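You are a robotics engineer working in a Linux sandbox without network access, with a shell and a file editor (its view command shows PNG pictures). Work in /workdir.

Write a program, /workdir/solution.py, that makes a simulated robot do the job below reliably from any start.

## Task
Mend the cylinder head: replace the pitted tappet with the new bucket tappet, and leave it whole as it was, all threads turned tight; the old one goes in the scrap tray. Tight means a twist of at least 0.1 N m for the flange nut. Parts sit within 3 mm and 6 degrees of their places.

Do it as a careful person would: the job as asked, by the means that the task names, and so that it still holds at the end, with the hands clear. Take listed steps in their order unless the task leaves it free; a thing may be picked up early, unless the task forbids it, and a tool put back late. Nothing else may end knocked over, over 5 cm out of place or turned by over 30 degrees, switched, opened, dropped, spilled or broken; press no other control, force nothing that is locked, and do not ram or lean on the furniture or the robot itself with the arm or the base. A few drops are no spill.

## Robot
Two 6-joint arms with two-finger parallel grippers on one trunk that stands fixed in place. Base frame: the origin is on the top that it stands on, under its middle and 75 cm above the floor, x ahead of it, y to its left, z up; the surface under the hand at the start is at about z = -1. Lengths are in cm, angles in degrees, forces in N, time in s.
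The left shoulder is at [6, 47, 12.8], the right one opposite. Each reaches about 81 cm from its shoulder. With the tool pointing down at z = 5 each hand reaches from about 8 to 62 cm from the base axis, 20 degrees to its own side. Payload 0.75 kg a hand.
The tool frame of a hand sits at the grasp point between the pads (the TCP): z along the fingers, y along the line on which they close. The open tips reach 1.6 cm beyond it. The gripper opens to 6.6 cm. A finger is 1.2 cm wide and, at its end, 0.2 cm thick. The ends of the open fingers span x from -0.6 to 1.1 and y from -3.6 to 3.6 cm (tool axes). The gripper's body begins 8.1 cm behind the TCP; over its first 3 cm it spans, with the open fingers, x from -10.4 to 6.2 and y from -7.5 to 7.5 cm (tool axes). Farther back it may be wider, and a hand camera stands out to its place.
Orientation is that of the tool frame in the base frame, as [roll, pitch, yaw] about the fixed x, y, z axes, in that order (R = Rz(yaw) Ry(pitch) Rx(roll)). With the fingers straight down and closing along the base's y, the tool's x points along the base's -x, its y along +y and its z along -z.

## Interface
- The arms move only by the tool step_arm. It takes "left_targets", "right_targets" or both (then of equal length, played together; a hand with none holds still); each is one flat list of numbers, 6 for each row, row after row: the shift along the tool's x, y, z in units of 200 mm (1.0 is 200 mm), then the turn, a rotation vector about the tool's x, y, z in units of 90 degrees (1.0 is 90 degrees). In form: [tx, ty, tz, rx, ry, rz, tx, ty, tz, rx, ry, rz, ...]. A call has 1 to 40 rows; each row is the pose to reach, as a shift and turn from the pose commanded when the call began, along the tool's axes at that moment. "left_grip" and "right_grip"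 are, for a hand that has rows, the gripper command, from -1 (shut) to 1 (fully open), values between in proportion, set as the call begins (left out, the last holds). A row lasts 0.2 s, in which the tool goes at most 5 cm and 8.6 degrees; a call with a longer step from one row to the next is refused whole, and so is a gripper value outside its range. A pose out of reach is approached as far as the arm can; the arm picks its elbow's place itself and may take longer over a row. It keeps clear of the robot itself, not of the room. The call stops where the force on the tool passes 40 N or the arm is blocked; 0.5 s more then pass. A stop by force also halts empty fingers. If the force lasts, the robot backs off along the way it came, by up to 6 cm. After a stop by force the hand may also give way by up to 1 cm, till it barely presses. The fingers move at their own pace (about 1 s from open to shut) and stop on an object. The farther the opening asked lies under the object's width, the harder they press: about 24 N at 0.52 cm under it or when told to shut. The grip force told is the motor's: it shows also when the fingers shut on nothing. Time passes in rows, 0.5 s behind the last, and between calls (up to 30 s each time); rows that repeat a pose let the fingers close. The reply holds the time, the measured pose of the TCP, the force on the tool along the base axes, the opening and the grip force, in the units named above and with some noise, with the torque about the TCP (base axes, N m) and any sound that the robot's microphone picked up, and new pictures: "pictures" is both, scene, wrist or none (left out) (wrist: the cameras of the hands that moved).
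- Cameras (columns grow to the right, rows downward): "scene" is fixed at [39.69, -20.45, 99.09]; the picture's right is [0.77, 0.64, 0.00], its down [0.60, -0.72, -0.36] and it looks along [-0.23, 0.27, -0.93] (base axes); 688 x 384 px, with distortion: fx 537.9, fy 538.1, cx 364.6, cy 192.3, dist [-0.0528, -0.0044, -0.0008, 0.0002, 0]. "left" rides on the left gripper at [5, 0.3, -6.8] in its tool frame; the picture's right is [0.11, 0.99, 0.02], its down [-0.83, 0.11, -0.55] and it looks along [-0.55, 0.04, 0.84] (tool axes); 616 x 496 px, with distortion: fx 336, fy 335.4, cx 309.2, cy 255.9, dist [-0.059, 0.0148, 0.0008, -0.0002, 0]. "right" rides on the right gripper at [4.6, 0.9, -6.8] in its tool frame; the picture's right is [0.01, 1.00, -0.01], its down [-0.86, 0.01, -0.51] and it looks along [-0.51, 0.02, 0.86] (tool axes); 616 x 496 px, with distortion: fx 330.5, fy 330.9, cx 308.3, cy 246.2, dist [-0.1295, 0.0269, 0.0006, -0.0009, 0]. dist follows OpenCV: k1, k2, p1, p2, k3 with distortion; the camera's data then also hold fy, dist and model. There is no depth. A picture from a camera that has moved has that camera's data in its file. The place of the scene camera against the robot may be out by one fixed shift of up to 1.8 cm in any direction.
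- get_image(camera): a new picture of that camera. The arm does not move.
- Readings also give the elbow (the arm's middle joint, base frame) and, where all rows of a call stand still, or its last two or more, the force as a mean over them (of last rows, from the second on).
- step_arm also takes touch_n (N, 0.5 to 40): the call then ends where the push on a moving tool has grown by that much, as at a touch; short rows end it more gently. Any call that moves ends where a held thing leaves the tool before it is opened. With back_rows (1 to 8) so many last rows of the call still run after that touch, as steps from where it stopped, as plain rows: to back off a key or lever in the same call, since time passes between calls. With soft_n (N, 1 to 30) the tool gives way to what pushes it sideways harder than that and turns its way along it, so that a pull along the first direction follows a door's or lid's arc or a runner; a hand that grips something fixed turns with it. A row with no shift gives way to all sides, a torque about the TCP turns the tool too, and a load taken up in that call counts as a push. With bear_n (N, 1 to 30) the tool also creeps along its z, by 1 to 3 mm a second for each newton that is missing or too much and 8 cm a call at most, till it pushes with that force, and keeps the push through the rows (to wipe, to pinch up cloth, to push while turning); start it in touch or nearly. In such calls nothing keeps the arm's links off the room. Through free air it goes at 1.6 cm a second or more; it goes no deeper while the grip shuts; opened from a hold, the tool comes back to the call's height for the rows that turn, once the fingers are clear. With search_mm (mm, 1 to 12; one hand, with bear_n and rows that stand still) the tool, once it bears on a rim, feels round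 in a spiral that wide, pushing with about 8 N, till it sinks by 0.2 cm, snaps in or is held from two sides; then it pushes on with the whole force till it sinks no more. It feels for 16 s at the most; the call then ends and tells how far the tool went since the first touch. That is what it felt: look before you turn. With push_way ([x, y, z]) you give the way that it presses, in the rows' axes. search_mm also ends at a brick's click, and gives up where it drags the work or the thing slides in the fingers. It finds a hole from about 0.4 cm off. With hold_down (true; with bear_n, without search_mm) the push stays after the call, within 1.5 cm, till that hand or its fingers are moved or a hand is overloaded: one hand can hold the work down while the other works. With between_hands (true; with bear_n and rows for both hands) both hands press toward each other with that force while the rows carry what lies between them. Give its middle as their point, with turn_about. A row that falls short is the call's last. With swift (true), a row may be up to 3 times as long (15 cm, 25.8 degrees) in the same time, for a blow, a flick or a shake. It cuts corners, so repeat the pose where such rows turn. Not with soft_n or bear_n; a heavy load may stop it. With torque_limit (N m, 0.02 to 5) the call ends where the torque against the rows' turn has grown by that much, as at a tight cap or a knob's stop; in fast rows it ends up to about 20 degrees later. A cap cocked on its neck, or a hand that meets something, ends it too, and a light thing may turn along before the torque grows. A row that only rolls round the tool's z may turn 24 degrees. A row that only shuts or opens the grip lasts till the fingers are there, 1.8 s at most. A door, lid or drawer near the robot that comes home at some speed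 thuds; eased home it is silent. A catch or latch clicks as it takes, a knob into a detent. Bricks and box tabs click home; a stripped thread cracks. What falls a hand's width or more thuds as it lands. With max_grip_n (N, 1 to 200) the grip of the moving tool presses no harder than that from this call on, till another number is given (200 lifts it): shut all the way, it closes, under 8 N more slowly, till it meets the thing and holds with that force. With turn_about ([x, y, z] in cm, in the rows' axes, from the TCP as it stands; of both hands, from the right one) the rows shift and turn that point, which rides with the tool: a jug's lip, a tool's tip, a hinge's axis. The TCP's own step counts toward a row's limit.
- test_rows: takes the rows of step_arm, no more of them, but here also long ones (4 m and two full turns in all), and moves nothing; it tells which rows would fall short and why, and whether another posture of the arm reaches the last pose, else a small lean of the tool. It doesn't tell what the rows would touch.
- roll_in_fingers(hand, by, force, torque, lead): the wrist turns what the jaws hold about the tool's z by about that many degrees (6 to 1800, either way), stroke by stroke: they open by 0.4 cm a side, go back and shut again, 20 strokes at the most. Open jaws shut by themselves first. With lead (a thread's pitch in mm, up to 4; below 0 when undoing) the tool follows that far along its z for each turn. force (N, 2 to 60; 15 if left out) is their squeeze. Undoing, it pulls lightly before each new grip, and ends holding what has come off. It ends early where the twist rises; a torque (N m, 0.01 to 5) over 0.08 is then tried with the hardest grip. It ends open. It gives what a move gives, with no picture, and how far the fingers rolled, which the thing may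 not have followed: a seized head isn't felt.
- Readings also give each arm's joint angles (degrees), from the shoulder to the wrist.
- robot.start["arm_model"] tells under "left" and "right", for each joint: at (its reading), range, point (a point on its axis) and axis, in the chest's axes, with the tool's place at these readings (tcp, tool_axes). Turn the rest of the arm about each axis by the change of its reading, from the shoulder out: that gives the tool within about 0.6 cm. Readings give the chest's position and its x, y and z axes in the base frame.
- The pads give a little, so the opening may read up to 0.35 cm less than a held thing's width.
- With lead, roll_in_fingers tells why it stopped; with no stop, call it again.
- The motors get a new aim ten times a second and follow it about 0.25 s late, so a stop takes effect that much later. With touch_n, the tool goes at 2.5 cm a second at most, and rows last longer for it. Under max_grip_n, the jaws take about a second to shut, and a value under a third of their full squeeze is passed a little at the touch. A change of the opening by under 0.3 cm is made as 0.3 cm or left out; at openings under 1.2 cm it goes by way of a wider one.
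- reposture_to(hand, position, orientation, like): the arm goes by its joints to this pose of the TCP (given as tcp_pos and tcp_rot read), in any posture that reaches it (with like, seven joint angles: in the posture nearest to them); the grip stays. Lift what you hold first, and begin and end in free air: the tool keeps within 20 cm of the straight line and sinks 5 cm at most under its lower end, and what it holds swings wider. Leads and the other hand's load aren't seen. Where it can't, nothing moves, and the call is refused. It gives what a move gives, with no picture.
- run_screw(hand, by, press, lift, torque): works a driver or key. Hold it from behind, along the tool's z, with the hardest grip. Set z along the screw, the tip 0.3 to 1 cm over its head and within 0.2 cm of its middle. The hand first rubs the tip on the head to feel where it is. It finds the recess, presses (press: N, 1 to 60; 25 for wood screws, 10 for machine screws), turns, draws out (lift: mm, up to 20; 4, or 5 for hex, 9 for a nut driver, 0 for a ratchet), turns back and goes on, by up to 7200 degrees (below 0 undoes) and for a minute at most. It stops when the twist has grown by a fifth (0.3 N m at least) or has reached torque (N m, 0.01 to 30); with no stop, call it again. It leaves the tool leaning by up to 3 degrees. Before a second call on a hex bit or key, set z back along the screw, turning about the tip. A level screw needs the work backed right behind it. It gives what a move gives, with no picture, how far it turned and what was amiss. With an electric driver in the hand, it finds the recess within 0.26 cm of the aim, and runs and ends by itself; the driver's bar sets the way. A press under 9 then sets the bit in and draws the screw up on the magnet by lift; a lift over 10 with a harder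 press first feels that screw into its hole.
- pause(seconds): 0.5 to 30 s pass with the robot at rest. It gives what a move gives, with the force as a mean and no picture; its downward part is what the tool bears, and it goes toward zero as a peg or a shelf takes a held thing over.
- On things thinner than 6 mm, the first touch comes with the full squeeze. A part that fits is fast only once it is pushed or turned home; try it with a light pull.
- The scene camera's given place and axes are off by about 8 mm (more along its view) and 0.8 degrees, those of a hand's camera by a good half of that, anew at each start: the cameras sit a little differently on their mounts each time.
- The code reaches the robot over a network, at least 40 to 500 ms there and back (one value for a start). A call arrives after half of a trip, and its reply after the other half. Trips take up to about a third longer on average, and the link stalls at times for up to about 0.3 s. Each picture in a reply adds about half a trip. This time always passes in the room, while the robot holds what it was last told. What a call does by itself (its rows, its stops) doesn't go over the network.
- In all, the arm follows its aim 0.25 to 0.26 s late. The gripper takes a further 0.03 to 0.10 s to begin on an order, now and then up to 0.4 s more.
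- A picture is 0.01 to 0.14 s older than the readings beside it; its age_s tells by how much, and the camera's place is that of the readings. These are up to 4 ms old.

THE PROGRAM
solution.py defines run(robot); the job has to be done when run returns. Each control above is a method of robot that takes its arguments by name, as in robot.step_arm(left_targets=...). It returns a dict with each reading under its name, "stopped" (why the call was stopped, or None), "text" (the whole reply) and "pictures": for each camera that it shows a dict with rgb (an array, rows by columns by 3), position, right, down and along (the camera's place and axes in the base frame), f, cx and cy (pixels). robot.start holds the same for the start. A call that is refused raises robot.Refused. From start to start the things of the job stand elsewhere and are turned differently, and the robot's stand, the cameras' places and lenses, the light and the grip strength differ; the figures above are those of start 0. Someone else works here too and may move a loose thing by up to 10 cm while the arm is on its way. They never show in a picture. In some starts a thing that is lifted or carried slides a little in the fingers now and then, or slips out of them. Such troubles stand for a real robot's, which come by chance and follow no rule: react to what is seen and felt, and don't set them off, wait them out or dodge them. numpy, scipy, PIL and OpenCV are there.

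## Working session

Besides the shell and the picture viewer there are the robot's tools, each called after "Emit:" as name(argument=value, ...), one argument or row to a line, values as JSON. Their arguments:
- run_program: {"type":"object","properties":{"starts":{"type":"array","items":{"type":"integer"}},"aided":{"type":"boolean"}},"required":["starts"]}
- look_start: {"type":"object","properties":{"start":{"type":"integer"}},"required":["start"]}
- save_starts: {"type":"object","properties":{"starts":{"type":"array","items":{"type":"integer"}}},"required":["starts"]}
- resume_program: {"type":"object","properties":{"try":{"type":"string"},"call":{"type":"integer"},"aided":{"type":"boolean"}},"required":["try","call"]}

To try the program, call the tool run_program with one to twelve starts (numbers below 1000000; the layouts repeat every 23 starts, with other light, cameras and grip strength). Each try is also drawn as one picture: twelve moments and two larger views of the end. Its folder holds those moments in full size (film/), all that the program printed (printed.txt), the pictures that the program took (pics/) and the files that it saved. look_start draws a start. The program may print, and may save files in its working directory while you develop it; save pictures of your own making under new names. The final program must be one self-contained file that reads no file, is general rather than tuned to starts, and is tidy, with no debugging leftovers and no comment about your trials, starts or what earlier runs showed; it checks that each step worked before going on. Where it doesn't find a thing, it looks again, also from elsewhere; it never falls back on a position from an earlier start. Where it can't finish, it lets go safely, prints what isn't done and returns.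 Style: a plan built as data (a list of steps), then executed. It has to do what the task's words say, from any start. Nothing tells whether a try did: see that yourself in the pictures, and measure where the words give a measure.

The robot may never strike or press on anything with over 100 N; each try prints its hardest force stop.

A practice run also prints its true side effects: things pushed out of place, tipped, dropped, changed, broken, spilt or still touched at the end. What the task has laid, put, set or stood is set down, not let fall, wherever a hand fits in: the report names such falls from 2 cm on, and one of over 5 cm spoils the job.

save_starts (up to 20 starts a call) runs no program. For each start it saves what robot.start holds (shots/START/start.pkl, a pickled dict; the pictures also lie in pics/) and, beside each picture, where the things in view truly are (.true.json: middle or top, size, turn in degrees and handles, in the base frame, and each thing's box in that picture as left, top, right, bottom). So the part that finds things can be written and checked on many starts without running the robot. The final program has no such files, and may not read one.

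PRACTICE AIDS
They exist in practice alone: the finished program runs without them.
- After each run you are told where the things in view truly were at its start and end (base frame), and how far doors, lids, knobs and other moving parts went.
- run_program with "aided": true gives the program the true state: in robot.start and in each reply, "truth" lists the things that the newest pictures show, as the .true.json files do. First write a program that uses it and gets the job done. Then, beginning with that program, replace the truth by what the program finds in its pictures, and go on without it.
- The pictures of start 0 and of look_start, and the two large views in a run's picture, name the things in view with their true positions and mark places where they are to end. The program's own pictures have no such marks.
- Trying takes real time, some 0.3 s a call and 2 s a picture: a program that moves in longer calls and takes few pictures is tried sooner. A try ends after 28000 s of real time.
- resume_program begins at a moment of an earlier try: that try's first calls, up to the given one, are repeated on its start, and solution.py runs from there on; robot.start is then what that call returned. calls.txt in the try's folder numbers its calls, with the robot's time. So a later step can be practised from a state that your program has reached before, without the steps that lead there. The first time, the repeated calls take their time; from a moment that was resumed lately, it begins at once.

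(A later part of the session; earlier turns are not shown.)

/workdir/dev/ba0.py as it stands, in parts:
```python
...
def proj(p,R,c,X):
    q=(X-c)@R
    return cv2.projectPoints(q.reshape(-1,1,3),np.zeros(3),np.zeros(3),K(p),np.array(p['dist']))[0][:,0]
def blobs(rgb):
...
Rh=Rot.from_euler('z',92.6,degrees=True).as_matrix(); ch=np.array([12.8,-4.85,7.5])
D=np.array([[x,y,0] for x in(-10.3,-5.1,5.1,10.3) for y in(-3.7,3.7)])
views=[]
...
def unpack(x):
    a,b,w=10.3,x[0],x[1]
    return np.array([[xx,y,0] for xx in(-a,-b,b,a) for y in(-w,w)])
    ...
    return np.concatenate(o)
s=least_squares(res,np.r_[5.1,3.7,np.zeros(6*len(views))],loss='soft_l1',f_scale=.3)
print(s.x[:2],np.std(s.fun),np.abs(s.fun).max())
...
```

```bash
cd /workdir && sed -i 's/(-10.3,-5.1,5.1,10.3) for y in(-3.7,3.7)/(-11.9,-5.9,5.9,11.9) for y in(-4.2,4.2)/; s/a,b,w=10.3/a,b,w=11.9/; s/np.r_\[5.1,3.7/np.r_[5.9,4.2/' dev/ba0.py && python3 dev/ba0.py
```

```text
10 [0 1 2 3 5 7] [-0.64  -0.046] [2.96  4.601 0.    4.361 6.648 9.29 ]
10 [0 1 2 3 4 5 6 7] [10.638 -0.219] [ 8.661  6.496  0.     2.325  7.659  7.015 11.41  11.324]
7 [1 2 3 5 6 7] [14.628  6.062] [16.156  6.182 10.444  0.     7.463  4.804]
6 [1 3 5 6] [15.364 -1.508] [ 7.995  0.    11.311 16.331]
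5 [0 2 3] [ 6.529 12.653] [4.635 0.    8.476]
10 [0 2 3 4 5] [-0.832 19.356] [3.788 0.    4.755 7.085 7.111]
16 [0 1 2 3 4 5 6 7] [-7.735 12.205] [ 8.324 11.143  5.3    7.527  1.943  0.     2.736  2.102]
16 [0 1 2 3] [-2.561  7.737] [3.241 5.408 0.    4.642]
14 [0 1 2 3 4 6] [-2.718  8.835] [ 3.118  5.517  0.     4.688 12.422  7.801]
[5.852 4.198] 2.086238950309213 17.207257090956546
[0.674 0.816 2.504] [ 0.238 -0.478  0.101] tcp err [ 0.158 -0.323  0.073] tool [ 0.421  0.821 -2.557] 6
[-0.63   0.867  2.209] [ 0.269 -0.511 -0.281] tcp err [ 0.205 -0.412 -0.338] tool [ 0.65   0.804 -2.227] 8
[-0.564  1.098  1.988] [ 0.36  -0.516 -0.399] tcp err [ 0.259 -0.424 -0.478] tool [ 0.567  1.099 -1.987] 6
[-0.698  1.072  1.894] [ 0.292 -0.517 -0.451] tcp err [ 0.192 -0.449 -0.526] tool [ 0.689  1.083 -1.891] 4
[-0.327  1.095  1.92 ] [ 0.325 -0.763 -0.389] tcp err [ 0.107 -0.676 -0.475] tool [-0.525  0.999 -1.928] 3
[-0.489  1.187  1.714] [ 0.425 -0.829 -0.294] tcp err [ 0.146 -0.863 -0.35 ] tool [-1.193  0.492 -1.708] 5
[-0.13   1.476  2.199] [ 0.583 -0.888 -0.335] tcp err [ 0.232 -0.876 -0.364] tool [-1.472  0.127 -2.202] 8
[0.513 1.895 2.402] [ 0.655 -1.023 -0.033] tcp err [ 0.291 -0.923 -0.034] tool [-1.123 -0.53  -2.843] 4
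[-0.035  2.529  2.32 ] [ 0.935 -0.846 -0.006] tcp err [ 0.49  -0.824 -0.037] tool [-1.735  0.01  -2.962] 6
[0.528 0.54  0.538 0.544 0.536 0.514]
```

```bash
cd /workdir && cat > solution.py <<'E'
import numpy as np, pickle, os, time
from scipy.spatial.transform import Rotation as Rot
LOG=[]
def pose(r,h): return np.array(r[h+'_tcp_pos']), Rot.from_euler('xyz',r[h+'_tcp_rot'],degrees=True).as_matrix()
def down(yaw=0,tilt=0):
    return Rot.from_euler('z',yaw,degrees=True).as_matrix()@np.diag([-1.,1,-1])@Rot.from_euler('y',tilt,degrees=True).as_matrix()
def run(robot):
    cmd={h:(pose(robot.start,h)[0],down()) for h in('left','right')}
    def path(h,pts,pics='none',**kw):
        p0,R0=cmd[h]
        rows=[np.r_[R0.T@(np.array(p)-p0)/20,Rot.from_matrix(R0.T@R).as_rotvec(degrees=True)/90] for p,R in pts]
        t=time.time()
        r=robot.step_arm(**{h+'_targets':[float(x) for x in np.ravel(rows)]},pictures=pics,**kw)
        cmd[h]=(np.array(pts[-1][0],float),pts[-1][1])
        r['cmd']=cmd[h]; LOG.append(r)
        print(h,np.round(cmd[h][0],2),'->',np.round(r[h+'_tcp_pos']-cmd[h][0],2),r[h+'_tcp_rot'],r[h+'_contact_force'],r[h+'_torque'],r[h+'_joint angles'],r['stopped'],r['clock'],round(time.time()-t,2))
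    def go(h,p,R,pics='none',step=3.0,**kw):
        p0,R0=cmd[h]; w=Rot.from_matrix(R0.T@R).as_rotvec(); d=np.array(p)-p0
        n=int(max(1,np.ceil(max(np.linalg.norm(d)/step,np.degrees(np.linalg.norm(w))/7))))
        pts=[(p0+d*(i+1)/n,R0@Rot.from_rotvec(w*(i+1)/n).as_matrix()) for i in range(n)]
        path(h,pts+pts[-1:],pics,**kw)
    go('left',[28,30,28],down())
    P=np.array([13,-5.,22]); R=down(0,0)
    go('right',P,R,'wrist')
    go('right',P,R,'wrist')
    r=robot.pause(seconds=5); print(r['right_tcp_pos'],r['right_contact_force'])
    for ax in range(3):
        for k in [1,2,3,4,5,4,3,2,1,0,-1,-2,-3,0]:
            go('right',P+np.eye(3)[ax]*k*.15,R,'wrist')
    rng=np.random.default_rng(0)
    for k in range(6):
        go('right',P+rng.normal(size=3),R)
        pts=[]
        for i in range(20):
            a=(1-i/20)*(-1)**(i//2)
            pts.append((P+a*np.array([.5,.5,.7]),R))
        path('right',pts+[(P,R)]*2,'wrist')
    pickle.dump(LOG,open('log.pkl','wb'))
E
```

```text
(no output)
```

Emit:
run_program(
  starts=[0],
  aided=true,
)

```text
start 0: the program ran to its end; ended at 98 s after 58 calls; force stops 0; side effects: none; picture: runs/005_start0/film.png
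truly, at the start (base frame, cm): bucket tappet middle [13.3, -15.1, 7.9], turned 93.0 degrees; bucket tappet middle [13.1, -11.4, 7.9], turned 93.0 degrees; bucket tappet middle [29.9, 6.3, 0.3], turned 49.0 degrees; bucket tappet middle [12.5, 1.7, 7.9], turned 93.0 degrees; bucket tappet middle [12.4, 5.4, 7.9], turned 93.0 degrees; camshaft middle [12.9, -6.4, 10.8], turned 93.0 degrees; cam bearing cap middle [13.0, -9.1, 11.5], turned 93.0 degrees; cam bearing cap middle [12.6, -0.6, 11.5], turned 93.0 degrees; flange nut middle [15.1, -9.0, 13.2], turned -100.0 degrees; flange nut middle [10.9, -9.1, 13.1], turned -119.0 degrees; flange nut middle [14.7, -0.5, 13.0], turned 93.0 degrees; flange nut middle [10.5, -0.7, 13.0], turned 93.0 degrees; pitted tappet middle [12.7, -3.0, 7.9], turned 93.0 degrees; scrap tray top [8.6, 18.5, -0.6], turned 167.0 degrees; camshaft rest middle [24.3, -37.2, 1.1], turned 73.0 degrees; red scrap tray middle [8.6, 18.5, 0.3], turned -13.0 degrees
truly, at the end (base frame, cm): bucket tappet middle [13.3, -15.1, 7.9], turned 93.0 degrees; bucket tappet middle [13.1, -11.4, 7.9], turned 93.0 degrees; bucket tappet middle [12.9, -6.7, 7.9], turned 93.0 degrees; bucket tappet middle [29.9, 6.3, 0.3], turned 49.0 degrees; bucket tappet middle [12.5, 1.7, 7.9], turned 93.0 degrees; bucket tappet middle [12.4, 5.4, 7.9], turned 93.0 degrees; camshaft middle [12.9, -6.4, 10.8], turned 93.0 degrees; cam bearing cap middle [13.0, -9.1, 11.5], turned 93.0 degrees; cam bearing cap middle [12.6, -0.6, 11.5], turned 93.0 degrees; flange nut middle [15.1, -9.0, 13.2], turned -100.0 degrees; flange nut middle [10.9, -9.1, 13.1], turned -119.0 degrees; flange nut middle [14.7, -0.5, 13.0], turned 93.0 degrees; flange nut middle [10.5, -0.7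, 13.0], turned 93.0 degrees; pitted tappet middle [12.7, -3.0, 7.9], turned 93.0 degrees; scrap tray top [8.6, 18.5, -0.6], turned 167.0 degrees; red scrap tray middle [8.6, 18.5, 0.3], turned -13.0 degrees
0.37, 0.17, 0.0] [80.8, 14.4, 0.0, 73.7, -0.2, 93.5, 80.8] None 57.4 1.07
right [13.  -5.  21.7] -> [-0.1   0.06 -0.69] [-178.1, 0.0, 180.0] [1.9, 15.1, 6.2] [-0.36, 0.18, 0.01] [80.8, 14.4, 0.0, 74.4, -0.2, 93.0, 80.8] None 58.6 1.13
right [13.   -5.   21.55] -> [-0.12  0.1  -0.6 ] [-178.3, 0.0, 180.0] [2.3, 13.9, 6.5] [-0.32, 0.18, -0.04] [80.8, 14.4, 0.0, 74.5, -0.2, 92.8, 80.8] None 59.8 1.06
right [13. -5. 22.] -> [-0.12  0.07 -1.05] [-178.2, 0.0, -180.0] [-0.7, 0.3, -4.8] [0.4, 0.03, 0.0] [80.8, 14.4, 0.0, 74.5, -0.2, 92.8, 80.8] None 60.9 1.11
right [13.13 -5.13 22.64] -> [-0.17  0.   -1.29] [-177.7, -0.1, -180.0] [-1.5, -3.5, -8.8] [0.43, 0.0, -0.01] [80.7, 14.4, 0.0, 73.8, -0.2, 94.0, 80.6] None 62.1 0.54
right [13. -5. 22.] -> [-0.09  0.1  -0.71] [-178.3, 0.0, 180.0] [-0.7, 6.3, 0.0] [0.07, 0.05, -0.04] [80.8, 14.4, 0.0, 73.9, -0.3, 93.3, 80.8] None 67.2 2.98
right [13.1  -5.54 22.36] -> [-0.06  0.49 -1.1 ] [-178.1, 0.0, 180.0] [2.4, 17.8, 2.8] [0.39, 0.02, 0.01] [80.6, 14.3, 0.0, 74.1, -0.3, 93.5, 80.6] None 68.3 0.56
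right [13. -5. 22.] -> [-0.03 -0.05 -0.79] [-178.2, 0.0, 180.0] [-1.5, -4.5, -5.8] [0.34, 0.0, 0.02] [80.7, 14.3, 0.0, 74.3, -0.3, 93.2, 80.6] None 73.4 2.97
right [14.3  -4.05 21.3 ] -> [-0.28 -0.33  0.02] [-179.0, 0.1, -180.0] [-3.8, -15.2, -5.7] [-0.29, 0.13, -0.05] [79.5, 15.4, 0.0, 72.4, -0.3, 93.2, 79.4] None 74.6 0.62
right [13. -5. 22.] -> [ 0.02 -0.06 -0.79] [-178.3, 0.0, -179.9] [-1.8, -8.6, -6.6] [0.14, 0.07, 0.02] [80.6, 14.2, 0.0, 74.3, -0.3, 93.2, 80.5] None 79.6 3.05
right [11.73 -5.62 22.04] -> [ 0.17  0.2  -1.2 ] [-177.7, 0.0, -180.0] [3.0, 19.0, 5.6] [-0.32, 0.11, 0.0] [82.0, 13.5, 0.0, 76.2, -0.3, 92.6, 82.0] None 80.8 0.59
right [13. -5. 22.] -> [-0.07  0.05 -0.29] [-178.9, 0.1, -180.0] [-0.2, -2.6, -2.2] [0.1, 0.06, -0.02] [80.8, 14.0, 0.0, 73.8, -0.3, 93.4, 80.7] None 85.9 2.96
right [10.67 -5.22 20.75] -> [ 0.07  0.31 -0.9 ] [-178.0, 0.1, 180.0] [3.3, 17.6, 6.0] [-0.39, 0.11, 0.05] [83.7, 14.1, 0.0, 77.2, -0.3, 90.8, 83.6] None 87.0 0.6
right [13. -5. 22.] -> [-0.07  0.06 -0.34] [-178.7, 0.1, -180.0] [-1.0, 6.1, 2.3] [-0.2, 0.07, -0.02] [80.8, 14.0, 0.0, 73.7, -0.3, 93.4, 80.7] None 92.1 2.91
right [12.27 -5.54 21.68] -> [ 0.17  0.16 -0.96] [-177.8, 0.0, 180.0] [3.8, 19.1, 6.2] [-0.38, 0.13, -0.02] [81.4, 13.7, 0.0, 76.0, -0.3, 92.5, 81.3] None 93.2 0.63
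right [13. -5. 22.] -> [-0.03  0.05 -0.62] [-178.4, 0.1, 180.0] [2.4, 9.9, 4.9] [-0.32, 0.09, 0.04] [80.7, 14.3, 0.0, 73.9, -0.3, 93.4, 80.7] None 98.3 2.91
```

```bash
cd /workdir && cat > dev/kin0.py <<'E'
exec(open('dev/ba0.py').read().split('views=[]')[0])
L=pickle.load(open('runs/005_start0/log.pkl','rb'))
M=pickle.load(open('shots/0/start.pkl','rb'))['arm_model']['right']
J=[0,1,3,4,5,6]
AT=np.radians(np.array(M['at'])[J]); PT=np.array(M['point'])[J]+[0,0,12.8]; AX=np.array(M['axis'])[J]; AX/=np.linalg.norm(AX,axis=1)[:,None]
def fk(q):
    p=np.array(M['tcp'])+[0,0,12.8]; R=Rot.from_matrix(np.array(M['tool_axes']).T).as_matrix()
    for j in range(5,-1,-1):
        A=Rot.from_rotvec(AX[j]*(q[j]-AT[j])).as_matrix(); p=A@(p-PT[j])+PT[j]; R=A@R
    return p,R
def ik(p,R,q):
    def f(q):
        a,b=fk(q); return np.r_[a-p,Rot.from_matrix(b@R.T).as_rotvec()*20]
    return least_squares(f,q).x
D=np.array([[x,y,0] for x in(-11.9,-5.852,5.852,11.9) for y in(-4.198,4.198)])
v=np.r_[Rh.T@np.radians([-.6,.9,2.2]),Rh.T@[.27,-.5,-.3]]
for r in L[1:]:
    q=np.radians(np.array(r['right_joint angles'])[J])
    qc=ik(*r['cmd'],q)
    tp=np.array(r['right_tcp_pos']);Rt=Rot.from_euler('xyz',r['right_tcp_rot'],degrees=True).as_matrix()
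    qm=ik(tp,Rt,q)
    s=''
    if 'right' in r['pictures']:
        p=r['pictures']['right']; B=blobs(p['rgb'])
        R=Rh.T@np.c_[p['right'],p['down'],p['along']]; c=Rh.T@(p['position']-ch)
        uv=proj(p,Rot.from_rotvec(v[:3]).as_matrix()@R,c+v[3:],D)
        d=np.linalg.norm(uv[:,None]-B[None,:,:2],axis=2); idx=np.nonzero(d.min(1)<9)[0]; b=B[d.argmin(1)[idx]]
        o=least_squares(lambda v:(proj(p,Rot.from_rotvec(v[:3]).as_matrix()@R,c+v[3:],D[idx])-b[:,:2]).ravel(),v,loss='soft_l1',f_scale=.2)
        w=o.x; dR=Rot.from_rotvec(w[:3]).as_matrix(); tcp=Rh.T@(tp-ch)
        s=f'{np.round(np.degrees(Rh@w[:3]),2)} {np.round(Rh@(dR@(tcp-c)+c+w[3:]-tcp),2)} {len(idx)} {np.std(o.fun):.2f}'
    print(np.round(r['cmd'][0]-[13,-5,22],2),np.round(tp-[13,-5,22],2),np.round(np.degrees(qc-qm),2),s)
E
python3 dev/kin0.py
```

```text
[0. 0. 0.] [-0.17 -0.54  0.13] [-0.24  0.38 -0.3   0.28 -1.15 -0.13] [-0.8   1.01  2.18] [ 0.27 -0.38 -0.36] 8 0.82
[0. 0. 0.] [-0.19 -0.52  0.11] [-0.27  0.35 -0.29  0.28 -1.13 -0.16] [-0.76  1.01  2.18] [ 0.25 -0.39 -0.37] 8 0.87
[0.15 0.   0.  ] [-0.16 -0.42  0.03] [-0.45  0.19 -0.22  0.28 -1.04 -0.34] [-0.78  0.97  2.18] [ 0.24 -0.39 -0.34] 8 0.92
[0.3 0.  0. ] [-0.02 -0.28  0.12] [-0.48  0.04  0.16  0.25 -1.08 -0.47] [-0.82  1.01  2.2 ] [ 0.21 -0.35 -0.36] 8 0.89
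[0.45 0.   0.  ] [ 0.13 -0.26  0.06] [-0.48  0.01  0.09  0.25 -0.98 -0.47] [-0.79  0.93  2.17] [ 0.23 -0.33 -0.36] 8 0.83
[0.6 0.  0. ] [ 0.32 -0.32  0.07] [-0.42  0.12 -0.04  0.25 -0.95 -0.4 ] [-0.83  0.82  2.21] [ 0.19 -0.33 -0.36] 8 0.79
[0.75 0.   0.  ] [ 0.49 -0.26  0.04] [-0.4  -0.    0.08  0.26 -0.94 -0.39] [-0.88  0.87  2.18] [ 0.21 -0.31 -0.35] 8 0.92
[0.6 0.  0. ] [ 0.48 -0.26  0.04] [-0.22 -0.06  0.15  0.26 -0.96 -0.2 ] [-0.88  0.87  2.19] [ 0.21 -0.32 -0.34] 8 0.91
[0.45 0.   0.  ] [ 0.48 -0.26  0.04] [-0.02 -0.11  0.23  0.26 -0.99 -0.01] [-0.89  0.85  2.18] [ 0.21 -0.32 -0.34] 8 0.91
[0.3 0.  0. ] [ 0.34 -0.24  0.05] [-0.01 -0.16  0.32  0.25 -1.03  0.  ] [-0.84  0.91  2.2 ] [ 0.24 -0.33 -0.35] 8 0.86
[0.15 0.   0.  ] [ 0.21 -0.2   0.07] [ 0.01 -0.25  0.49  0.25 -1.11  0.12] [-0.84  0.9   2.19] [ 0.22 -0.33 -0.35] 8 0.85
[0. 0. 0.] [-0.05 -0.17  0.05] [-0.14 -0.27  0.48  0.25 -1.08 -0.03] [-0.87  1.05  2.18] [ 0.28 -0.33 -0.38] 8 1.00
[-0.15  0.    0.  ] [-0.12 -0.13  0.06] [-0.05 -0.38  0.66  0.24 -1.14  0.07] [-0.94  1.08  2.19] [ 0.27 -0.3  -0.38] 8 1.09
[-0.3  0.   0. ] [-0.35 -0.1   0.04] [-0.2  -0.41  0.65  0.34 -1.1  -0.19] [-0.93  1.09  2.19] [ 0.26 -0.3  -0.39] 8 1.31
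[-0.45  0.    0.  ] [-0.41 -0.11  0.06] [-0.08 -0.42  0.7   0.34 -1.14 -0.07] [-0.93  1.06  2.21] [ 0.27 -0.31 -0.38] 8 1.43
[0. 0. 0.] [-0.23 -0.11  0.06] [-0.44 -0.33  0.57  0.34 -1.11 -0.43] [-0.91  1.08  2.22] [ 0.28 -0.3  -0.38] 8 1.17
[0.   0.15 0.  ] [-0.18 -0.12  0.06] [-0.34 -0.01  0.13  0.34 -0.97 -0.32] [-0.9   1.07  2.21] [ 0.28 -0.3  -0.37] 8 1.15
[0.  0.3 0. ] [-0.15  0.05  0.03] [-0.3   0.01  0.04  0.32 -0.81 -0.28] [-0.94  1.05  2.19] [ 0.25 -0.29 -0.39] 8 1.36
[0.   0.45 0.  ] [-0.14  0.14 -0.02] [-0.27  0.14 -0.24  0.32 -0.66 -0.25] [-0.92  1.05  2.21] [ 0.26 -0.3  -0.37] 8 1.46
[0.  0.6 0. ] [-0.08  0.4   0.06] [-0.2   0.03  0.08  0.29 -0.66 -0.18] [-0.9   0.99  2.2 ] [ 0.26 -0.32 -0.38] 8 1.74
[0.   0.75 0.  ] [-0.05  0.6   0.1 ] [-0.17 -0.1   0.33  0.29 -0.79 -0.15] [-0.86  0.97  2.19] [ 0.26 -0.32 -0.36] 8 2.08
[0.  0.6 0. ] [-0.06  0.6   0.1 ] [-0.21 -0.41  0.78  0.29 -0.93 -0.2 ] [-0.86  0.96  2.19] [ 0.25 -0.32 -0.36] 8 2.07
[0.   0.45 0.  ] [-0.09  0.5  -0.06] [-0.29 -0.7   0.89  0.34 -1.05 -0.27] [-0.91  1.02  2.18] [ 0.26 -0.32 -0.36] 8 1.92
[0.  0.3 0. ] [-0.09  0.38 -0.39] [-0.28 -1.04  0.73  0.31 -0.97 -0.26] [-0.89  1.07  2.21] [ 0.29 -0.29 -0.37] 8 1.94
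[0.   0.15 0.  ] [-0.1   0.29 -0.52] [-0.27 -1.3   0.86  0.24 -1.04 -0.26] [-0.88  1.15  2.2 ] [ 0.3  -0.27 -0.38] 8 1.96
[0. 0. 0.] [-0.13  0.21 -0.77] [-0.35 -1.64  0.85  0.29 -1.   -0.34] [-0.91  1.15  2.17] [ 0.27 -0.31 -0.4 ] 8 1.97
[ 0.   -0.15  0.  ] [-0.15  0.14 -0.9 ] [-0.41 -1.93  1.02  0.32 -1.06 -0.4 ] [-0.9   1.09  2.18] [ 0.27 -0.3  -0.38] 8 1.96
[ 0.  -0.3  0. ] [-0.14  0.04 -1.05] [-0.39 -2.26  1.19  0.27 -1.22 -0.37] [-0.91  1.22  2.18] [ 0.28 -0.31 -0.4 ] 8 1.98
[ 0.   -0.45  0.  ] [-0.18 -0.12 -1.14] [-0.45 -2.29  1.04  0.28 -1.14 -0.44] [-0.88  1.16  2.17] [ 0.28 -0.32 -0.4 ] 8 1.84
[0. 0. 0.] [-0.17 -0.1  -1.12] [-0.33 -1.33 -0.26  0.27 -0.69 -0.32] [-0.84  1.14  2.17] [ 0.27 -0.33 -0.4 ] 8 1.85
[0.   0.   0.15] [-0.16  0.03 -0.89] [-0.36 -1.3  -0.14  0.3  -0.43 -0.35] [-0.89  1.09  2.17] [ 0.25 -0.33 -0.4 ] 8 1.80
[0.  0.  0.3] [-0.15  0.09 -0.59] [-0.34 -1.29  0.12  0.27 -0.52 -0.33] [-0.9   1.12  2.18] [ 0.26 -0.32 -0.41] 8 1.71
[0.   0.   0.45] [-0.16  0.04 -0.59] [-0.36 -1.31 -0.14  0.3  -0.43 -0.35] [-0.88  1.13  2.2 ] [ 0.28 -0.28 -0.39] 8 1.64
[0.  0.  0.6] [-0.17  0.01 -0.44] [-0.38 -1.31 -0.14  0.32 -0.53 -0.36] [-0.89  1.21  2.19] [ 0.27 -0.31 -0.37] 8 1.55
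[0.   0.   0.75] [-0.16 -0.02 -0.36] [-0.36 -1.23 -0.38  0.32 -0.36 -0.34] [-0.88  1.18  2.2 ] [ 0.27 -0.3  -0.39] 8 1.50
[0.  0.  0.6] [-0.16 -0.02 -0.36] [-0.36 -1.25 -0.06  0.32 -0.66 -0.34] [-0.88  1.17  2.2 ] [ 0.27 -0.3  -0.39] 8 1.50
[0.   0.   0.45] [-0.16 -0.01 -0.36] [-0.36 -1.29  0.28  0.32 -0.96 -0.34] [-0.88  1.21  2.2 ] [ 0.28 -0.3  -0.39] 8 1.52
[0.  0.  0.3] [-0.15  0.01 -0.36] [-0.34 -1.28  0.55  0.3  -1.15 -0.33] [-0.9  1.2  2.2] [ 0.28 -0.29 -0.39] 8 1.49
[0.   0.   0.15] [-0.07  0.11 -0.43] [-0.24 -1.31  0.75  0.26 -1.02 -0.22] [-0.93  1.11  2.19] [ 0.25 -0.3  -0.39] 8 1.61
[0. 0. 0.] [-0.13  0.07 -0.64] [-0.31 -1.28  0.59  0.27 -0.99 -0.3 ] [-0.92  1.13  2.18] [ 0.27 -0.31 -0.38] 8 1.67
[ 0.    0.   -0.15] [-0.13  0.07 -0.64] [-0.31 -1.29  0.9   0.27 -1.28 -0.3 ] [-0.92  1.13  2.18] [ 0.27 -0.31 -0.38] 8 1.68
[ 0.   0.  -0.3] [-0.1   0.06 -0.99] [-0.29 -1.42  0.69  0.3  -1.15 -0.28] [-0.91  1.07  2.19] [ 0.24 -0.31 -0.39] 8 1.80
[ 0.    0.   -0.45] [-0.12  0.1  -1.05] [-0.31 -1.36  0.78  0.27 -1.1  -0.3 ] [-0.92  1.1   2.17] [ 0.25 -0.3  -0.4 ] 8 1.87
[0. 0. 0.] [-0.12  0.07 -1.05] [-0.31 -1.33 -0.12  0.29 -0.33 -0.3 ] [-0.93  1.1   2.18] [ 0.24 -0.3  -0.39] 8 1.88
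[ 0.13 -0.13  0.64] [-0.04 -0.13 -0.65] [-0.35 -1.5  -0.36  0.27 -0.43 -0.33] 
[0. 0. 0.] [-0.09  0.1  -0.71] [-0.27 -1.35  0.56  0.27 -0.89 -0.26] [-0.89  1.12  2.18] [ 0.28 -0.29 -0.4 ] 8 1.74
[ 0.1  -0.54  0.36] [ 0.04 -0.05 -0.74] [-0.34 -2.26  1.09  0.31 -0.7  -0.33] 
[0. 0. 0.] [-0.03 -0.05 -0.79] [-0.17 -1.13  0.08  0.29 -0.73 -0.15] [-0.87  1.06  2.18] [ 0.26 -0.32 -0.38] 8 1.48
[ 1.3   0.95 -0.7 ] [ 1.02  0.62 -0.68] [-0.42  0.08 -0.08  0.28 -0.97 -0.4 ] 
[0. 0. 0.] [ 0.02 -0.06 -0.79] [-0.09 -1.05 -0.02  0.28 -0.6   0.02] [-0.88  1.09  2.19] [ 0.27 -0.3  -0.38] 8 1.40
[-1.27 -0.62  0.04] [-1.1  -0.42 -1.16] [ 0.03 -2.05  0.57  0.32 -0.79  0.04] 
[0. 0. 0.] [-0.07  0.05 -0.29] [-0.23 -0.84  0.63  0.28 -0.87 -0.22] [-0.92  1.09  2.19] [ 0.27 -0.28 -0.4 ] 8 1.41
[-2.33 -0.22 -1.25] [-2.26  0.09 -2.15] [-0.11 -2.07  1.19  0.32 -1.09 -0.11] 
[0. 0. 0.] [-0.07  0.06 -0.34] [-0.25 -1.    0.77  0.31 -1.04 -0.24] [-0.91  1.07  2.17] [ 0.26 -0.31 -0.39] 8 1.43
[-0.73 -0.54 -0.32] [-0.56 -0.38 -1.28] [ 0.04 -1.92  0.85  0.33 -1.1   0.05] 
[0. 0. 0.] [-0.03  0.05 -0.62] [-0.22 -1.19  0.5   0.36 -0.87 -0.2 ] [-0.9   1.15  2.19] [ 0.27 -0.34 -0.38] 8 1.54
```

```bash
cd /workdir && cat > dev/kin1.py <<'E'
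exec(open('dev/kin0.py').read().split("D=np.array([[x,y,0] for x in(-11.9,-5.852")[0])
def jac(q):
    p,R=fk(q); Jm=np.zeros((6,6))
    for j in range(6):
        a,b=fk(q+np.eye(6)[j]*1e-5); Jm[:3,j]=(a-p)/1e-5/100; Jm[3:,j]=Rot.from_matrix(b@R.T).as_rotvec()/1e-5
    return Jm
E=[];T=[]
for r in L[1:]:
    q=np.radians(np.array(r['right_joint angles'])[J])
    qc=ik(*r['cmd'],q)
    tp=np.array(r['right_tcp_pos']);Rt=Rot.from_euler('xyz',r['right_tcp_rot'],degrees=True).as_matrix()
    qm=ik(tp,Rt,q)
    tau=jac(qm).T@np.r_[r['right_contact_force'],r['right_torque']]
    E.append(np.degrees(qc-qm));T.append(tau)
    print(np.round(np.degrees(qm),2),np.round(E[-1],2),np.round(tau,2))
E=np.array(E);T=np.array(T)
for j in range(6):
    k=np.polyfit(E[:,j],T[:,j],1); print(j,k,np.std(np.polyval(k,E[:,j])-T[:,j]))
print(np.degrees(qm-q))
E
python3 dev/kin1.py
```

```text
[80.77 12.74 74.7  -0.23 93.65 80.61] [-0.24  0.38 -0.3   0.28 -1.15 -0.13] [-0.21  1.55  5.02 -0.02  3.39 -0.03]
[80.8  12.77 74.69 -0.23 93.63 80.65] [-0.27  0.35 -0.29  0.28 -1.13 -0.16] [-0.18  1.1   4.96 -0.04  3.61 -0.04]
[80.78 12.98 74.54 -0.23 93.56 80.63] [-0.45  0.19 -0.22  0.28 -1.04 -0.34] [0.04 1.65 5.08 0.11 3.39 0.02]
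[80.61 13.18 74.08 -0.2  93.63 80.56] [-0.48  0.04  0.16  0.25 -1.08 -0.47] [0.15 0.78 3.84 0.16 2.8  0.01]
[80.41 13.27 74.07 -0.2  93.55 80.36] [-0.48  0.01  0.09  0.25 -0.98 -0.47] [0.27 1.31 5.2  0.23 3.49 0.01]
[80.15 13.22 74.13 -0.2  93.54 80.1 ] [-0.42  0.12 -0.04  0.25 -0.95 -0.4 ] [-0.1   1.63  5.04  0.02  3.25  0.04]
[79.94 13.4  73.93 -0.21 93.56 79.89] [-0.4  -0.    0.08  0.26 -0.94 -0.39] [0.03 1.39 4.75 0.09 3.07 0.04]
[79.95 13.4  73.93 -0.21 93.56 79.9 ] [-0.22 -0.06  0.15  0.26 -0.96 -0.2 ] [-0.01  0.69  3.04  0.1   2.25  0.04]
[79.95 13.4  73.93 -0.21 93.56 79.9 ] [-0.02 -0.11  0.23  0.26 -0.99 -0.01] [-0.22 -0.08  2.24 -0.03  2.03 -0.02]
[80.14 13.39 73.93 -0.21 93.58 80.09] [-0.01 -0.16  0.32  0.25 -1.03  0.  ] [-0.04  0.9   3.77  0.08  2.48 -0.03]
[80.32 13.43 73.83 -0.2  93.63 80.17] [ 0.01 -0.25  0.49  0.25 -1.11  0.12] [-0.05  0.98  3.75  0.08  2.43 -0.03]
[80.67 13.4  73.92 -0.2  93.58 80.52] [-0.14 -0.27  0.48  0.25 -1.08 -0.03] [ 0.11  1.21  3.93  0.14  2.45 -0.03]
[80.77 13.46 73.81 -0.2  93.63 80.62] [-0.05 -0.38  0.66  0.24 -1.14  0.07] [ 0.17  0.48  2.4   0.16  1.71 -0.05]
[81.13 13.43 73.89 -0.29 93.56 81.07] [-0.2  -0.41  0.65  0.34 -1.1  -0.19] [-0.29 -0.32  0.35 -0.03  0.61 -0.02]
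[81.21 13.39 73.9  -0.29 93.58 81.15] [-0.08 -0.42  0.7   0.34 -1.14 -0.07] [-0.21 -0.78 -1.3  -0.07 -0.38 -0.04]
[80.97 13.45 73.82 -0.29 93.61 80.91] [-0.44 -0.33  0.57  0.34 -1.11 -0.43] [-0.03  0.44  1.63  0.06  1.14  0.02]
[80.9  13.45 73.83 -0.29 93.61 80.85] [-0.34 -0.01  0.13  0.34 -0.97 -0.32] [0.23 1.78 4.98 0.17 2.92 0.02]
[80.89 13.73 73.47 -0.28 93.57 80.83] [-0.3   0.01  0.04  0.32 -0.81 -0.28] [0.06 1.55 5.3  0.12 3.27 0.01]
[80.89 13.92 73.3  -0.28 93.56 80.84] [-0.27  0.14 -0.24  0.32 -0.66 -0.25] [0.01 1.81 5.51 0.09 3.33 0.05]
[80.86 14.35 72.53 -0.25 93.7  80.8 ] [-0.2   0.03  0.08  0.29 -0.66 -0.18] [0.48 1.22 5.1  0.33 3.08 0.02]
[80.86 14.79 71.82 -0.25 93.97 80.8 ] [-0.17 -0.1   0.33  0.29 -0.79 -0.15] [-0.15  1.49  5.38  0.03  3.21  0.01]
[80.87 14.78 71.83 -0.25 93.97 80.82] [-0.21 -0.41  0.78  0.29 -0.93 -0.2 ] [-0.12 -1.54 -2.08  0.03 -0.72 -0.01]
[80.91 14.76 72.16 -0.29 93.95 80.86] [-0.29 -0.7   0.89  0.34 -1.05 -0.27] [ 0.13 -1.42 -3.    0.15 -1.4  -0.01]
[80.87 14.78 72.77 -0.26 93.73 80.82] [-0.28 -1.04  0.73  0.31 -0.97 -0.26] [-0.02 -1.22 -4.    0.06 -2.28  0.03]
[80.83 14.74 73.09 -0.19 93.68 80.78] [-0.27 -1.3   0.86  0.24 -1.04 -0.26] [-0.28 -1.47 -4.   -0.07 -2.08 -0.02]
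[80.88 14.76 73.54 -0.24 93.5  80.83] [-0.35 -1.64  0.85  0.29 -1.   -0.34] [-0.16 -1.26 -4.43 -0.02 -2.53 -0.03]
[80.9  14.74 73.81 -0.27 93.44 80.85] [-0.41 -1.93  1.02  0.32 -1.06 -0.4 ] [ 0.21 -0.92 -4.83  0.17 -3.04  0.03]
[80.85 14.76 74.08 -0.22 93.46 80.8 ] [-0.39 -2.26  1.19  0.27 -1.22 -0.37] [ 0.17 -0.67 -5.3   0.15 -3.53 -0.01]
[80.87 14.48 74.66 -0.23 93.26 80.82] [-0.45 -2.29  1.04  0.28 -1.14 -0.44] [ 0.3  -0.71 -5.19  0.23 -3.42  0.03]
[80.86 14.46 74.66 -0.22 93.19 80.81] [-0.33 -1.33 -0.26  0.27 -0.69 -0.32] [0.05 2.34 2.99 0.09 1.13 0.01]
[80.89 14.44 74.23 -0.25 93.22 80.84] [-0.36 -1.3  -0.14  0.3  -0.43 -0.35] [-0.11  2.48  3.14  0.01  0.79  0.02]
[80.87 14.44 73.65 -0.22 93.61 80.82] [-0.34 -1.29  0.12  0.27 -0.52 -0.33] [ 0.18  2.37  3.53  0.15  1.16 -0.01]
[80.89 14.48 73.6  -0.25 93.82 80.84] [-0.36 -1.31 -0.14  0.3  -0.43 -0.35] [ 0.49  2.41  3.21  0.31  0.94 -0.  ]
[80.9  14.5  73.29 -0.27 94.21 80.85] [-0.38 -1.31 -0.14  0.32 -0.53 -0.36] [-0.15  2.5   3.2  -0.01  0.85  0.05]
[80.88 14.44 73.22 -0.27 94.34 80.83] [-0.36 -1.23 -0.38  0.32 -0.36 -0.34] [0.03 2.77 3.17 0.1  0.66 0.01]
[80.88 14.44 73.22 -0.27 94.34 80.83] [-0.36 -1.25 -0.06  0.32 -0.66 -0.34] [-0.25  1.84  1.85 -0.01  0.38 -0.  ]
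[80.89 14.46 73.19 -0.27 94.35 80.83] [-0.36 -1.29  0.28  0.32 -0.96 -0.34] [-0.26  0.73  0.53 -0.05  0.31  0.03]
[80.87 14.44 73.22 -0.25 94.24 80.82] [-0.34 -1.28  0.55  0.3  -1.15 -0.33] [ 0.53  0.44 -0.71  0.35 -0.52  0.03]
[80.76 14.45 73.33 -0.21 93.82 80.71] [-0.24 -1.31  0.75  0.26 -1.02 -0.22] [ 0.27 -1.48 -4.57  0.24 -2.53  0.02]
[80.84 14.4  73.8  -0.22 93.49 80.79] [-0.31 -1.28  0.59  0.27 -0.99 -0.3 ] [ 0.38 -0.67 -4.04  0.26 -2.53  0.  ]
[80.84 14.4  73.8  -0.22 93.49 80.79] [-0.31 -1.29  0.9   0.27 -1.28 -0.3 ] [ 0.37 -0.59 -4.24  0.27 -2.74 -0.01]
[80.81 14.52 74.31 -0.26 93.07 80.77] [-0.29 -1.42  0.69  0.3  -1.15 -0.28] [ 0.25 -1.01 -4.38  0.22 -2.61 -0.02]
[80.83 14.45 74.52 -0.22 92.73 80.79] [-0.31 -1.36  0.78  0.27 -1.1  -0.3 ] [-0.05 -1.28 -4.3   0.11 -2.43  0.03]
[80.84 14.46 74.51 -0.24 92.83 80.79] [-0.31 -1.33 -0.12  0.29 -0.33 -0.3 ] [ 0.32  1.67  0.98  0.25 -0.46 -0.  ]
[80.68 14.46 73.75 -0.23 94.09 80.63] [-0.35 -1.5  -0.36  0.27 -0.43 -0.33] [0.37 2.99 2.85 0.26 0.24 0.01]
[80.8  14.47 73.83 -0.22 93.39 80.75] [-0.27 -1.35  0.56  0.27 -0.89 -0.26] [ 0.69  0.46 -1.23  0.4  -1.28  0.04]
[80.61 14.35 74.08 -0.26 93.47 80.56] [-0.34 -2.26  1.09  0.31 -0.7  -0.33] [ 0.26 -0.05 -4.64  0.19 -3.95 -0.01]
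[80.69 14.25 74.31 -0.24 93.24 80.64] [-0.17 -1.13  0.08  0.29 -0.73 -0.15] [ 0.34  1.74  2.27  0.21  0.56 -0.02]
[79.46 15.44 72.36 -0.23 93.18 79.41] [-0.42  0.08 -0.08  0.28 -0.97 -0.4 ] [0.35 1.45 4.94 0.27 3.41 0.05]
[80.62 14.17 74.42 -0.23 93.1  80.47] [-0.09 -1.05 -0.02  0.28 -0.6   0.02] [ 0.17  1.94  3.5   0.17  1.59 -0.02]
[82.06 13.5  76.1  -0.27 92.69 82.02] [ 0.03 -2.05  0.57  0.32 -0.79  0.04] [-0.13 -0.47 -5.1  -0.01 -3.46 -0.01]
[80.76 13.96 73.76 -0.23 93.37 80.71] [-0.23 -0.84  0.63  0.28 -0.87 -0.22] [-0.12  0.62  1.05  0.03  0.42  0.02]
[83.71 14.04 77.22 -0.27 90.74 83.68] [-0.11 -2.07  1.19  0.32 -1.09 -0.11] [-0.5  -0.88 -5.04 -0.21 -3.12 -0.06]
[80.78 14.12 73.63 -0.26 93.54 80.72] [-0.25 -1.    0.77  0.31 -1.04 -0.24] [ 0.82 -0.25 -1.57  0.43 -0.95  0.02]
[81.35 13.67 76.09 -0.28 92.44 81.3 ] [ 0.04 -1.92  0.85  0.33 -1.1   0.05] [-0.37 -0.68 -5.28 -0.11 -3.44  0.01]
[80.74 14.31 73.89 -0.31 93.38 80.69] [-0.22 -1.19  0.5   0.36 -0.87 -0.2 ] [-0.28 -0.89 -3.04 -0.12 -1.67 -0.04]
0 [-0.63 -0.1 ] 0.25797921990993183
1 [0.578 1.075] 1.2212990562563966
2 [-7.27   3.325] 2.056495660930332
3 [-1.073  0.423] 0.13065979246122772
4 [1.77 1.88] 2.330271282278616
5 [-0.11  -0.024] 0.022474382603268027
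[ 0.045  0.011 -0.005 -0.008 -0.022 -0.008]
```

```bash
cd /workdir && python3 - <<'E'
s=open('solution.py').read()
s=s[:s.index("    go('right',P,R,'wrist')")]
s=s.replace("        print(h,np.round(cmd","        if 0: print(h,np.round(cmd")
s+='''    go('right',P,R)
    for k in range(6): go('right',P,R)
    for k in list(range(1,16))+list(range(14,-6,-1)): go('right',P+[k*.04,0,0],R)
    for k in range(6):
        go('right',P+[1,0,0],R); go('right',P,R); go('right',P+[-1,0,0],R); go('right',P,R)
    for k in list(range(1,8))+list(range(6,-4,-1)): go('right',P,down(k*.15))
    pickle.dump(LOG,open('log.pkl','wb'))
'''
open('solution.py','w').write(s)
E
```

```text
(no output)
```

Emit:
run_program(
  starts=[0],
  aided=true,
)

```text
start 0: the program ran to its end; ended at 93 s after 84 calls; force stops 0; side effects: none; picture: runs/006_start0/film.png
truly, at the start (base frame, cm): bucket tappet middle [13.3, -15.1, 7.9], turned 93.0 degrees; bucket tappet middle [13.1, -11.4, 7.9], turned 93.0 degrees; bucket tappet middle [29.9, 6.3, 0.3], turned 49.0 degrees; bucket tappet middle [12.5, 1.7, 7.9], turned 93.0 degrees; bucket tappet middle [12.4, 5.4, 7.9], turned 93.0 degrees; camshaft middle [12.9, -6.4, 10.8], turned 93.0 degrees; cam bearing cap middle [13.0, -9.1, 11.5], turned 93.0 degrees; cam bearing cap middle [12.6, -0.6, 11.5], turned 93.0 degrees; flange nut middle [15.1, -9.0, 13.2], turned -100.0 degrees; flange nut middle [10.9, -9.1, 13.1], turned -119.0 degrees; flange nut middle [14.7, -0.5, 13.0], turned 93.0 degrees; flange nut middle [10.5, -0.7, 13.0], turned 93.0 degrees; pitted tappet middle [12.7, -3.0, 7.9], turned 93.0 degrees; scrap tray top [8.6, 18.5, -0.6], turned 167.0 degrees; camshaft rest middle [24.3, -37.2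, 1.1], turned 73.0 degrees; red scrap tray middle [8.6, 18.5, 0.3], turned -13.0 degrees
truly, at the end (base frame, cm): bucket tappet middle [13.3, -15.1, 7.9], turned 93.0 degrees; bucket tappet middle [13.1, -11.4, 7.9], turned 93.0 degrees; bucket tappet middle [12.9, -6.7, 7.9], turned 93.0 degrees; bucket tappet middle [29.9, 6.3, 0.3], turned 49.0 degrees; bucket tappet middle [12.5, 1.7, 7.9], turned 93.0 degrees; bucket tappet middle [12.4, 5.4, 7.9], turned 93.0 degrees; camshaft middle [12.9, -6.4, 10.8], turned 93.0 degrees; cam bearing cap middle [13.0, -9.1, 11.5], turned 93.0 degrees; cam bearing cap middle [12.6, -0.6, 11.5], turned 93.0 degrees; flange nut middle [15.1, -9.0, 13.2], turned -100.0 degrees; flange nut middle [10.9, -9.1, 13.1], turned -119.0 degrees; flange nut middle [14.7, -0.5, 13.0], turned 93.0 degrees; flange nut middle [10.5, -0.7, 13.0], turned 93.0 degrees; pitted tappet middle [12.7, -3.0, 7.9], turned 93.0 degrees; scrap tray top [8.6, 18.5, -0.6], turned 167.0 degrees; red scrap tray middle [8.6, 18.5, 0.3], turned -13.0 degrees
```

```bash
cd /workdir && python3 - <<'E'
import pickle,glob,numpy as np
L=pickle.load(open(sorted(glob.glob('runs/*/log.pkl'))[-1],'rb'))
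for r in L[1:]:
    print(round(r['cmd'][0][0]-13,2),round(np.degrees(np.arcsin(-r['cmd'][1][1,0])),2),np.round(np.array(r['right_tcp_pos'])-[13,-5,22],2),r['right_tcp_rot'][2],r['right_joint angles'][0],r['right_joint angles'][6],r['right_torque'][2])
E
```

```text
0.0 -0.0 [-0.17 -0.55  0.06] -179.9 80.8 80.6 0.03
0.0 -0.0 [-0.17 -0.54  0.06] -179.9 80.8 80.6 0.07
0.0 -0.0 [-0.17 -0.54  0.06] -179.9 80.8 80.6 0.03
0.0 -0.0 [-0.17 -0.54  0.06] -179.9 80.8 80.6 0.02
0.0 -0.0 [-0.17 -0.54  0.06] -179.9 80.8 80.6 0.06
0.0 -0.0 [-0.17 -0.54  0.06] -179.9 80.8 80.6 0.03
0.0 -0.0 [-0.17 -0.54  0.06] -179.9 80.8 80.6 0.05
0.04 -0.0 [-0.15 -0.42  0.06] -179.9 80.8 80.6 0.02
0.08 -0.0 [-0.15 -0.42  0.06] -179.9 80.8 80.6 0.02
0.12 -0.0 [-0.09 -0.24  0.15] -179.9 80.8 80.6 0.02
0.16 -0.0 [-0.07 -0.24  0.15] 180.0 80.7 80.6 -0.02
0.2 -0.0 [-0.07 -0.24  0.15] 180.0 80.7 80.6 0.01
0.24 -0.0 [-0.02 -0.2   0.11] -180.0 80.6 80.6 -0.02
0.28 -0.0 [-0.02 -0.2   0.11] -180.0 80.6 80.6 -0.03
0.32 -0.0 [ 0.1  -0.21  0.12] -180.0 80.5 80.4 -0.03
0.36 -0.0 [ 0.1  -0.21  0.12] -180.0 80.5 80.4 -0.03
0.4 -0.0 [ 0.22 -0.23  0.12] -180.0 80.3 80.3 -0.03
0.44 -0.0 [ 0.25 -0.24  0.12] -180.0 80.3 80.2 -0.03
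0.48 -0.0 [ 0.28 -0.25  0.11] -180.0 80.2 80.2 -0.03
0.52 -0.0 [ 0.4  -0.21  0.08] -180.0 80.1 80.1 -0.06
0.56 -0.0 [ 0.4  -0.21  0.08] -180.0 80.1 80.1 -0.02
0.6 -0.0 [ 0.4  -0.21  0.08] -180.0 80.1 80.1 -0.03
0.56 -0.0 [ 0.4  -0.21  0.08] -180.0 80.1 80.1 -0.04
0.52 -0.0 [ 0.4  -0.21  0.08] -180.0 80.1 80.1 -0.01
0.48 -0.0 [ 0.4  -0.21  0.08] -180.0 80.1 80.1 0.0
0.44 -0.0 [ 0.4  -0.2   0.08] -180.0 80.1 80.1 0.01
0.4 -0.0 [ 0.4  -0.2   0.08] -180.0 80.1 80.1 0.01
0.36 -0.0 [ 0.4  -0.2   0.08] -180.0 80.1 80.1 0.02
0.32 -0.0 [ 0.26 -0.15  0.11] -180.0 80.3 80.2 0.06
0.28 -0.0 [ 0.26 -0.15  0.11] -180.0 80.3 80.2 0.04
0.24 -0.0 [ 0.2  -0.16  0.08] -179.9 80.4 80.3 0.03
0.2 -0.0 [ 0.2  -0.16  0.08] -179.9 80.4 80.3 0.04
0.16 -0.0 [ 0.2  -0.16  0.08] -179.9 80.4 80.3 0.03
0.12 -0.0 [ 0.2  -0.15  0.08] -179.9 80.4 80.3 0.04
0.08 -0.0 [ 0.11 -0.12  0.1 ] -179.9 80.5 80.4 0.05
0.04 -0.0 [-0.04 -0.09  0.1 ] -179.9 80.7 80.6 0.03
0.0 -0.0 [-0.04 -0.09  0.1 ] -179.9 80.7 80.6 0.04
-0.04 -0.0 [-0.04 -0.09  0.1 ] -179.9 80.7 80.6 0.04
-0.08 -0.0 [-0.04 -0.09  0.1 ] -179.9 80.7 80.6 0.03
-0.12 -0.0 [-0.13 -0.06  0.12] -179.9 80.8 80.7 0.06
-0.16 -0.0 [-0.13 -0.06  0.12] -179.9 80.8 80.7 0.04
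-0.2 -0.0 [-0.13 -0.06  0.12] -179.9 80.8 80.7 0.05
1.0 -0.0 [ 0.82 -0.22  0.09] 179.9 79.5 79.5 -0.04
0.0 -0.0 [ 0.15 -0.1   0.09] -179.9 80.5 80.3 0.03
-1.0 -0.0 [-0.88 -0.08 -0.26] 180.0 81.8 81.8 0.04
0.0 -0.0 [-0.13 -0.22 -0.28] 180.0 80.8 80.7 -0.05
1.0 -0.0 [ 0.86 -0.19  0.11] 179.9 79.5 79.5 -0.02
0.0 -0.0 [ 0.07 -0.01  0.09] -179.9 80.6 80.4 0.03
-1.0 -0.0 [-0.86  0.03 -0.17] 180.0 81.8 81.8 0.05
0.0 -0.0 [-0.17 -0.1  -0.16] 180.0 80.9 80.9 -0.03
1.0 -0.0 [ 0.79 -0.29 -0.18] 179.9 79.5 79.5 -0.03
0.0 -0.0 [ 0.11 -0.15 -0.16] -179.9 80.5 80.4 0.03
-1.0 -0.0 [-0.86  0.01 -0.16] 180.0 81.8 81.8 0.04
0.0 -0.0 [-0.18 -0.12 -0.16] 180.0 80.9 80.8 -0.03
1.0 -0.0 [ 0.78 -0.29 -0.11] 179.9 79.6 79.6 -0.04
0.0 -0.0 [ 0.03 -0.14 -0.14] -179.9 80.6 80.5 0.06
-1.0 -0.0 [-0.9  -0.06 -0.26] 180.0 81.9 81.8 0.09
0.0 -0.0 [-0.09 -0.22 -0.29] 180.0 80.7 80.7 -0.03
1.0 -0.0 [ 0.79 -0.25 -0.1 ] 179.9 79.6 79.6 -0.04
0.0 -0.0 [ 0.04 -0.1  -0.06] -179.9 80.6 80.5 0.01
-1.0 -0.0 [-0.9   0.08 -0.06] -180.0 81.9 81.8 0.05
0.0 -0.0 [-0.22 -0.04 -0.07] -180.0 80.9 80.9 -0.01
1.0 -0.0 [ 0.76 -0.2  -0.04] 179.9 79.6 79.6 -0.01
0.0 -0.0 [ 0.01 -0.09 -0.05] -179.9 80.7 80.5 0.05
-1.0 -0.0 [-1.01  0.01 -0.23] 180.0 82.0 81.9 0.05
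0.0 -0.0 [-0.34 -0.13 -0.22] 180.0 81.1 81.1 -0.02
0.0 0.15 [-0.28 -0.11 -0.25] 180.0 81.0 81.0 -0.02
0.0 0.3 [-0.24 -0.08 -0.25] -179.5 81.0 80.4 -0.05
0.0 0.45 [-0.24 -0.08 -0.25] -179.5 81.0 80.4 -0.05
0.0 0.6 [-0.2  -0.08 -0.24] -179.5 80.9 80.4 -0.05
0.0 0.75 [-0.2  -0.08 -0.24] -179.5 80.9 80.4 -0.05
0.0 0.9 [-0.2  -0.08 -0.24] -179.1 80.9 79.9 -0.03
0.0 1.05 [-0.16 -0.07 -0.24] -179.0 80.9 79.9 -0.04
0.0 0.9 [-0.16 -0.07 -0.24] -179.0 80.9 79.9 -0.07
0.0 0.75 [-0.16 -0.07 -0.24] -179.0 80.9 79.9 -0.05
0.0 0.6 [-0.16 -0.07 -0.24] -179.0 80.9 79.9 -0.03
0.0 0.45 [-0.16 -0.07 -0.24] -179.2 80.9 80.0 0.04
0.0 0.3 [-0.16 -0.07 -0.24] -179.2 80.9 80.0 0.02
0.0 0.15 [-0.16 -0.07 -0.24] -179.2 80.9 80.0 0.0
0.0 0.0 [-0.1  -0.08 -0.24] -179.8 80.8 80.6 0.07
0.0 -0.15 [-0.1  -0.08 -0.24] -179.8 80.8 80.6 0.01
0.0 -0.3 [-0.1  -0.08 -0.24] -179.9 80.8 80.6 0.06
0.0 -0.45 [-0.1  -0.08 -0.24] -179.9 80.8 80.6 0.03
```

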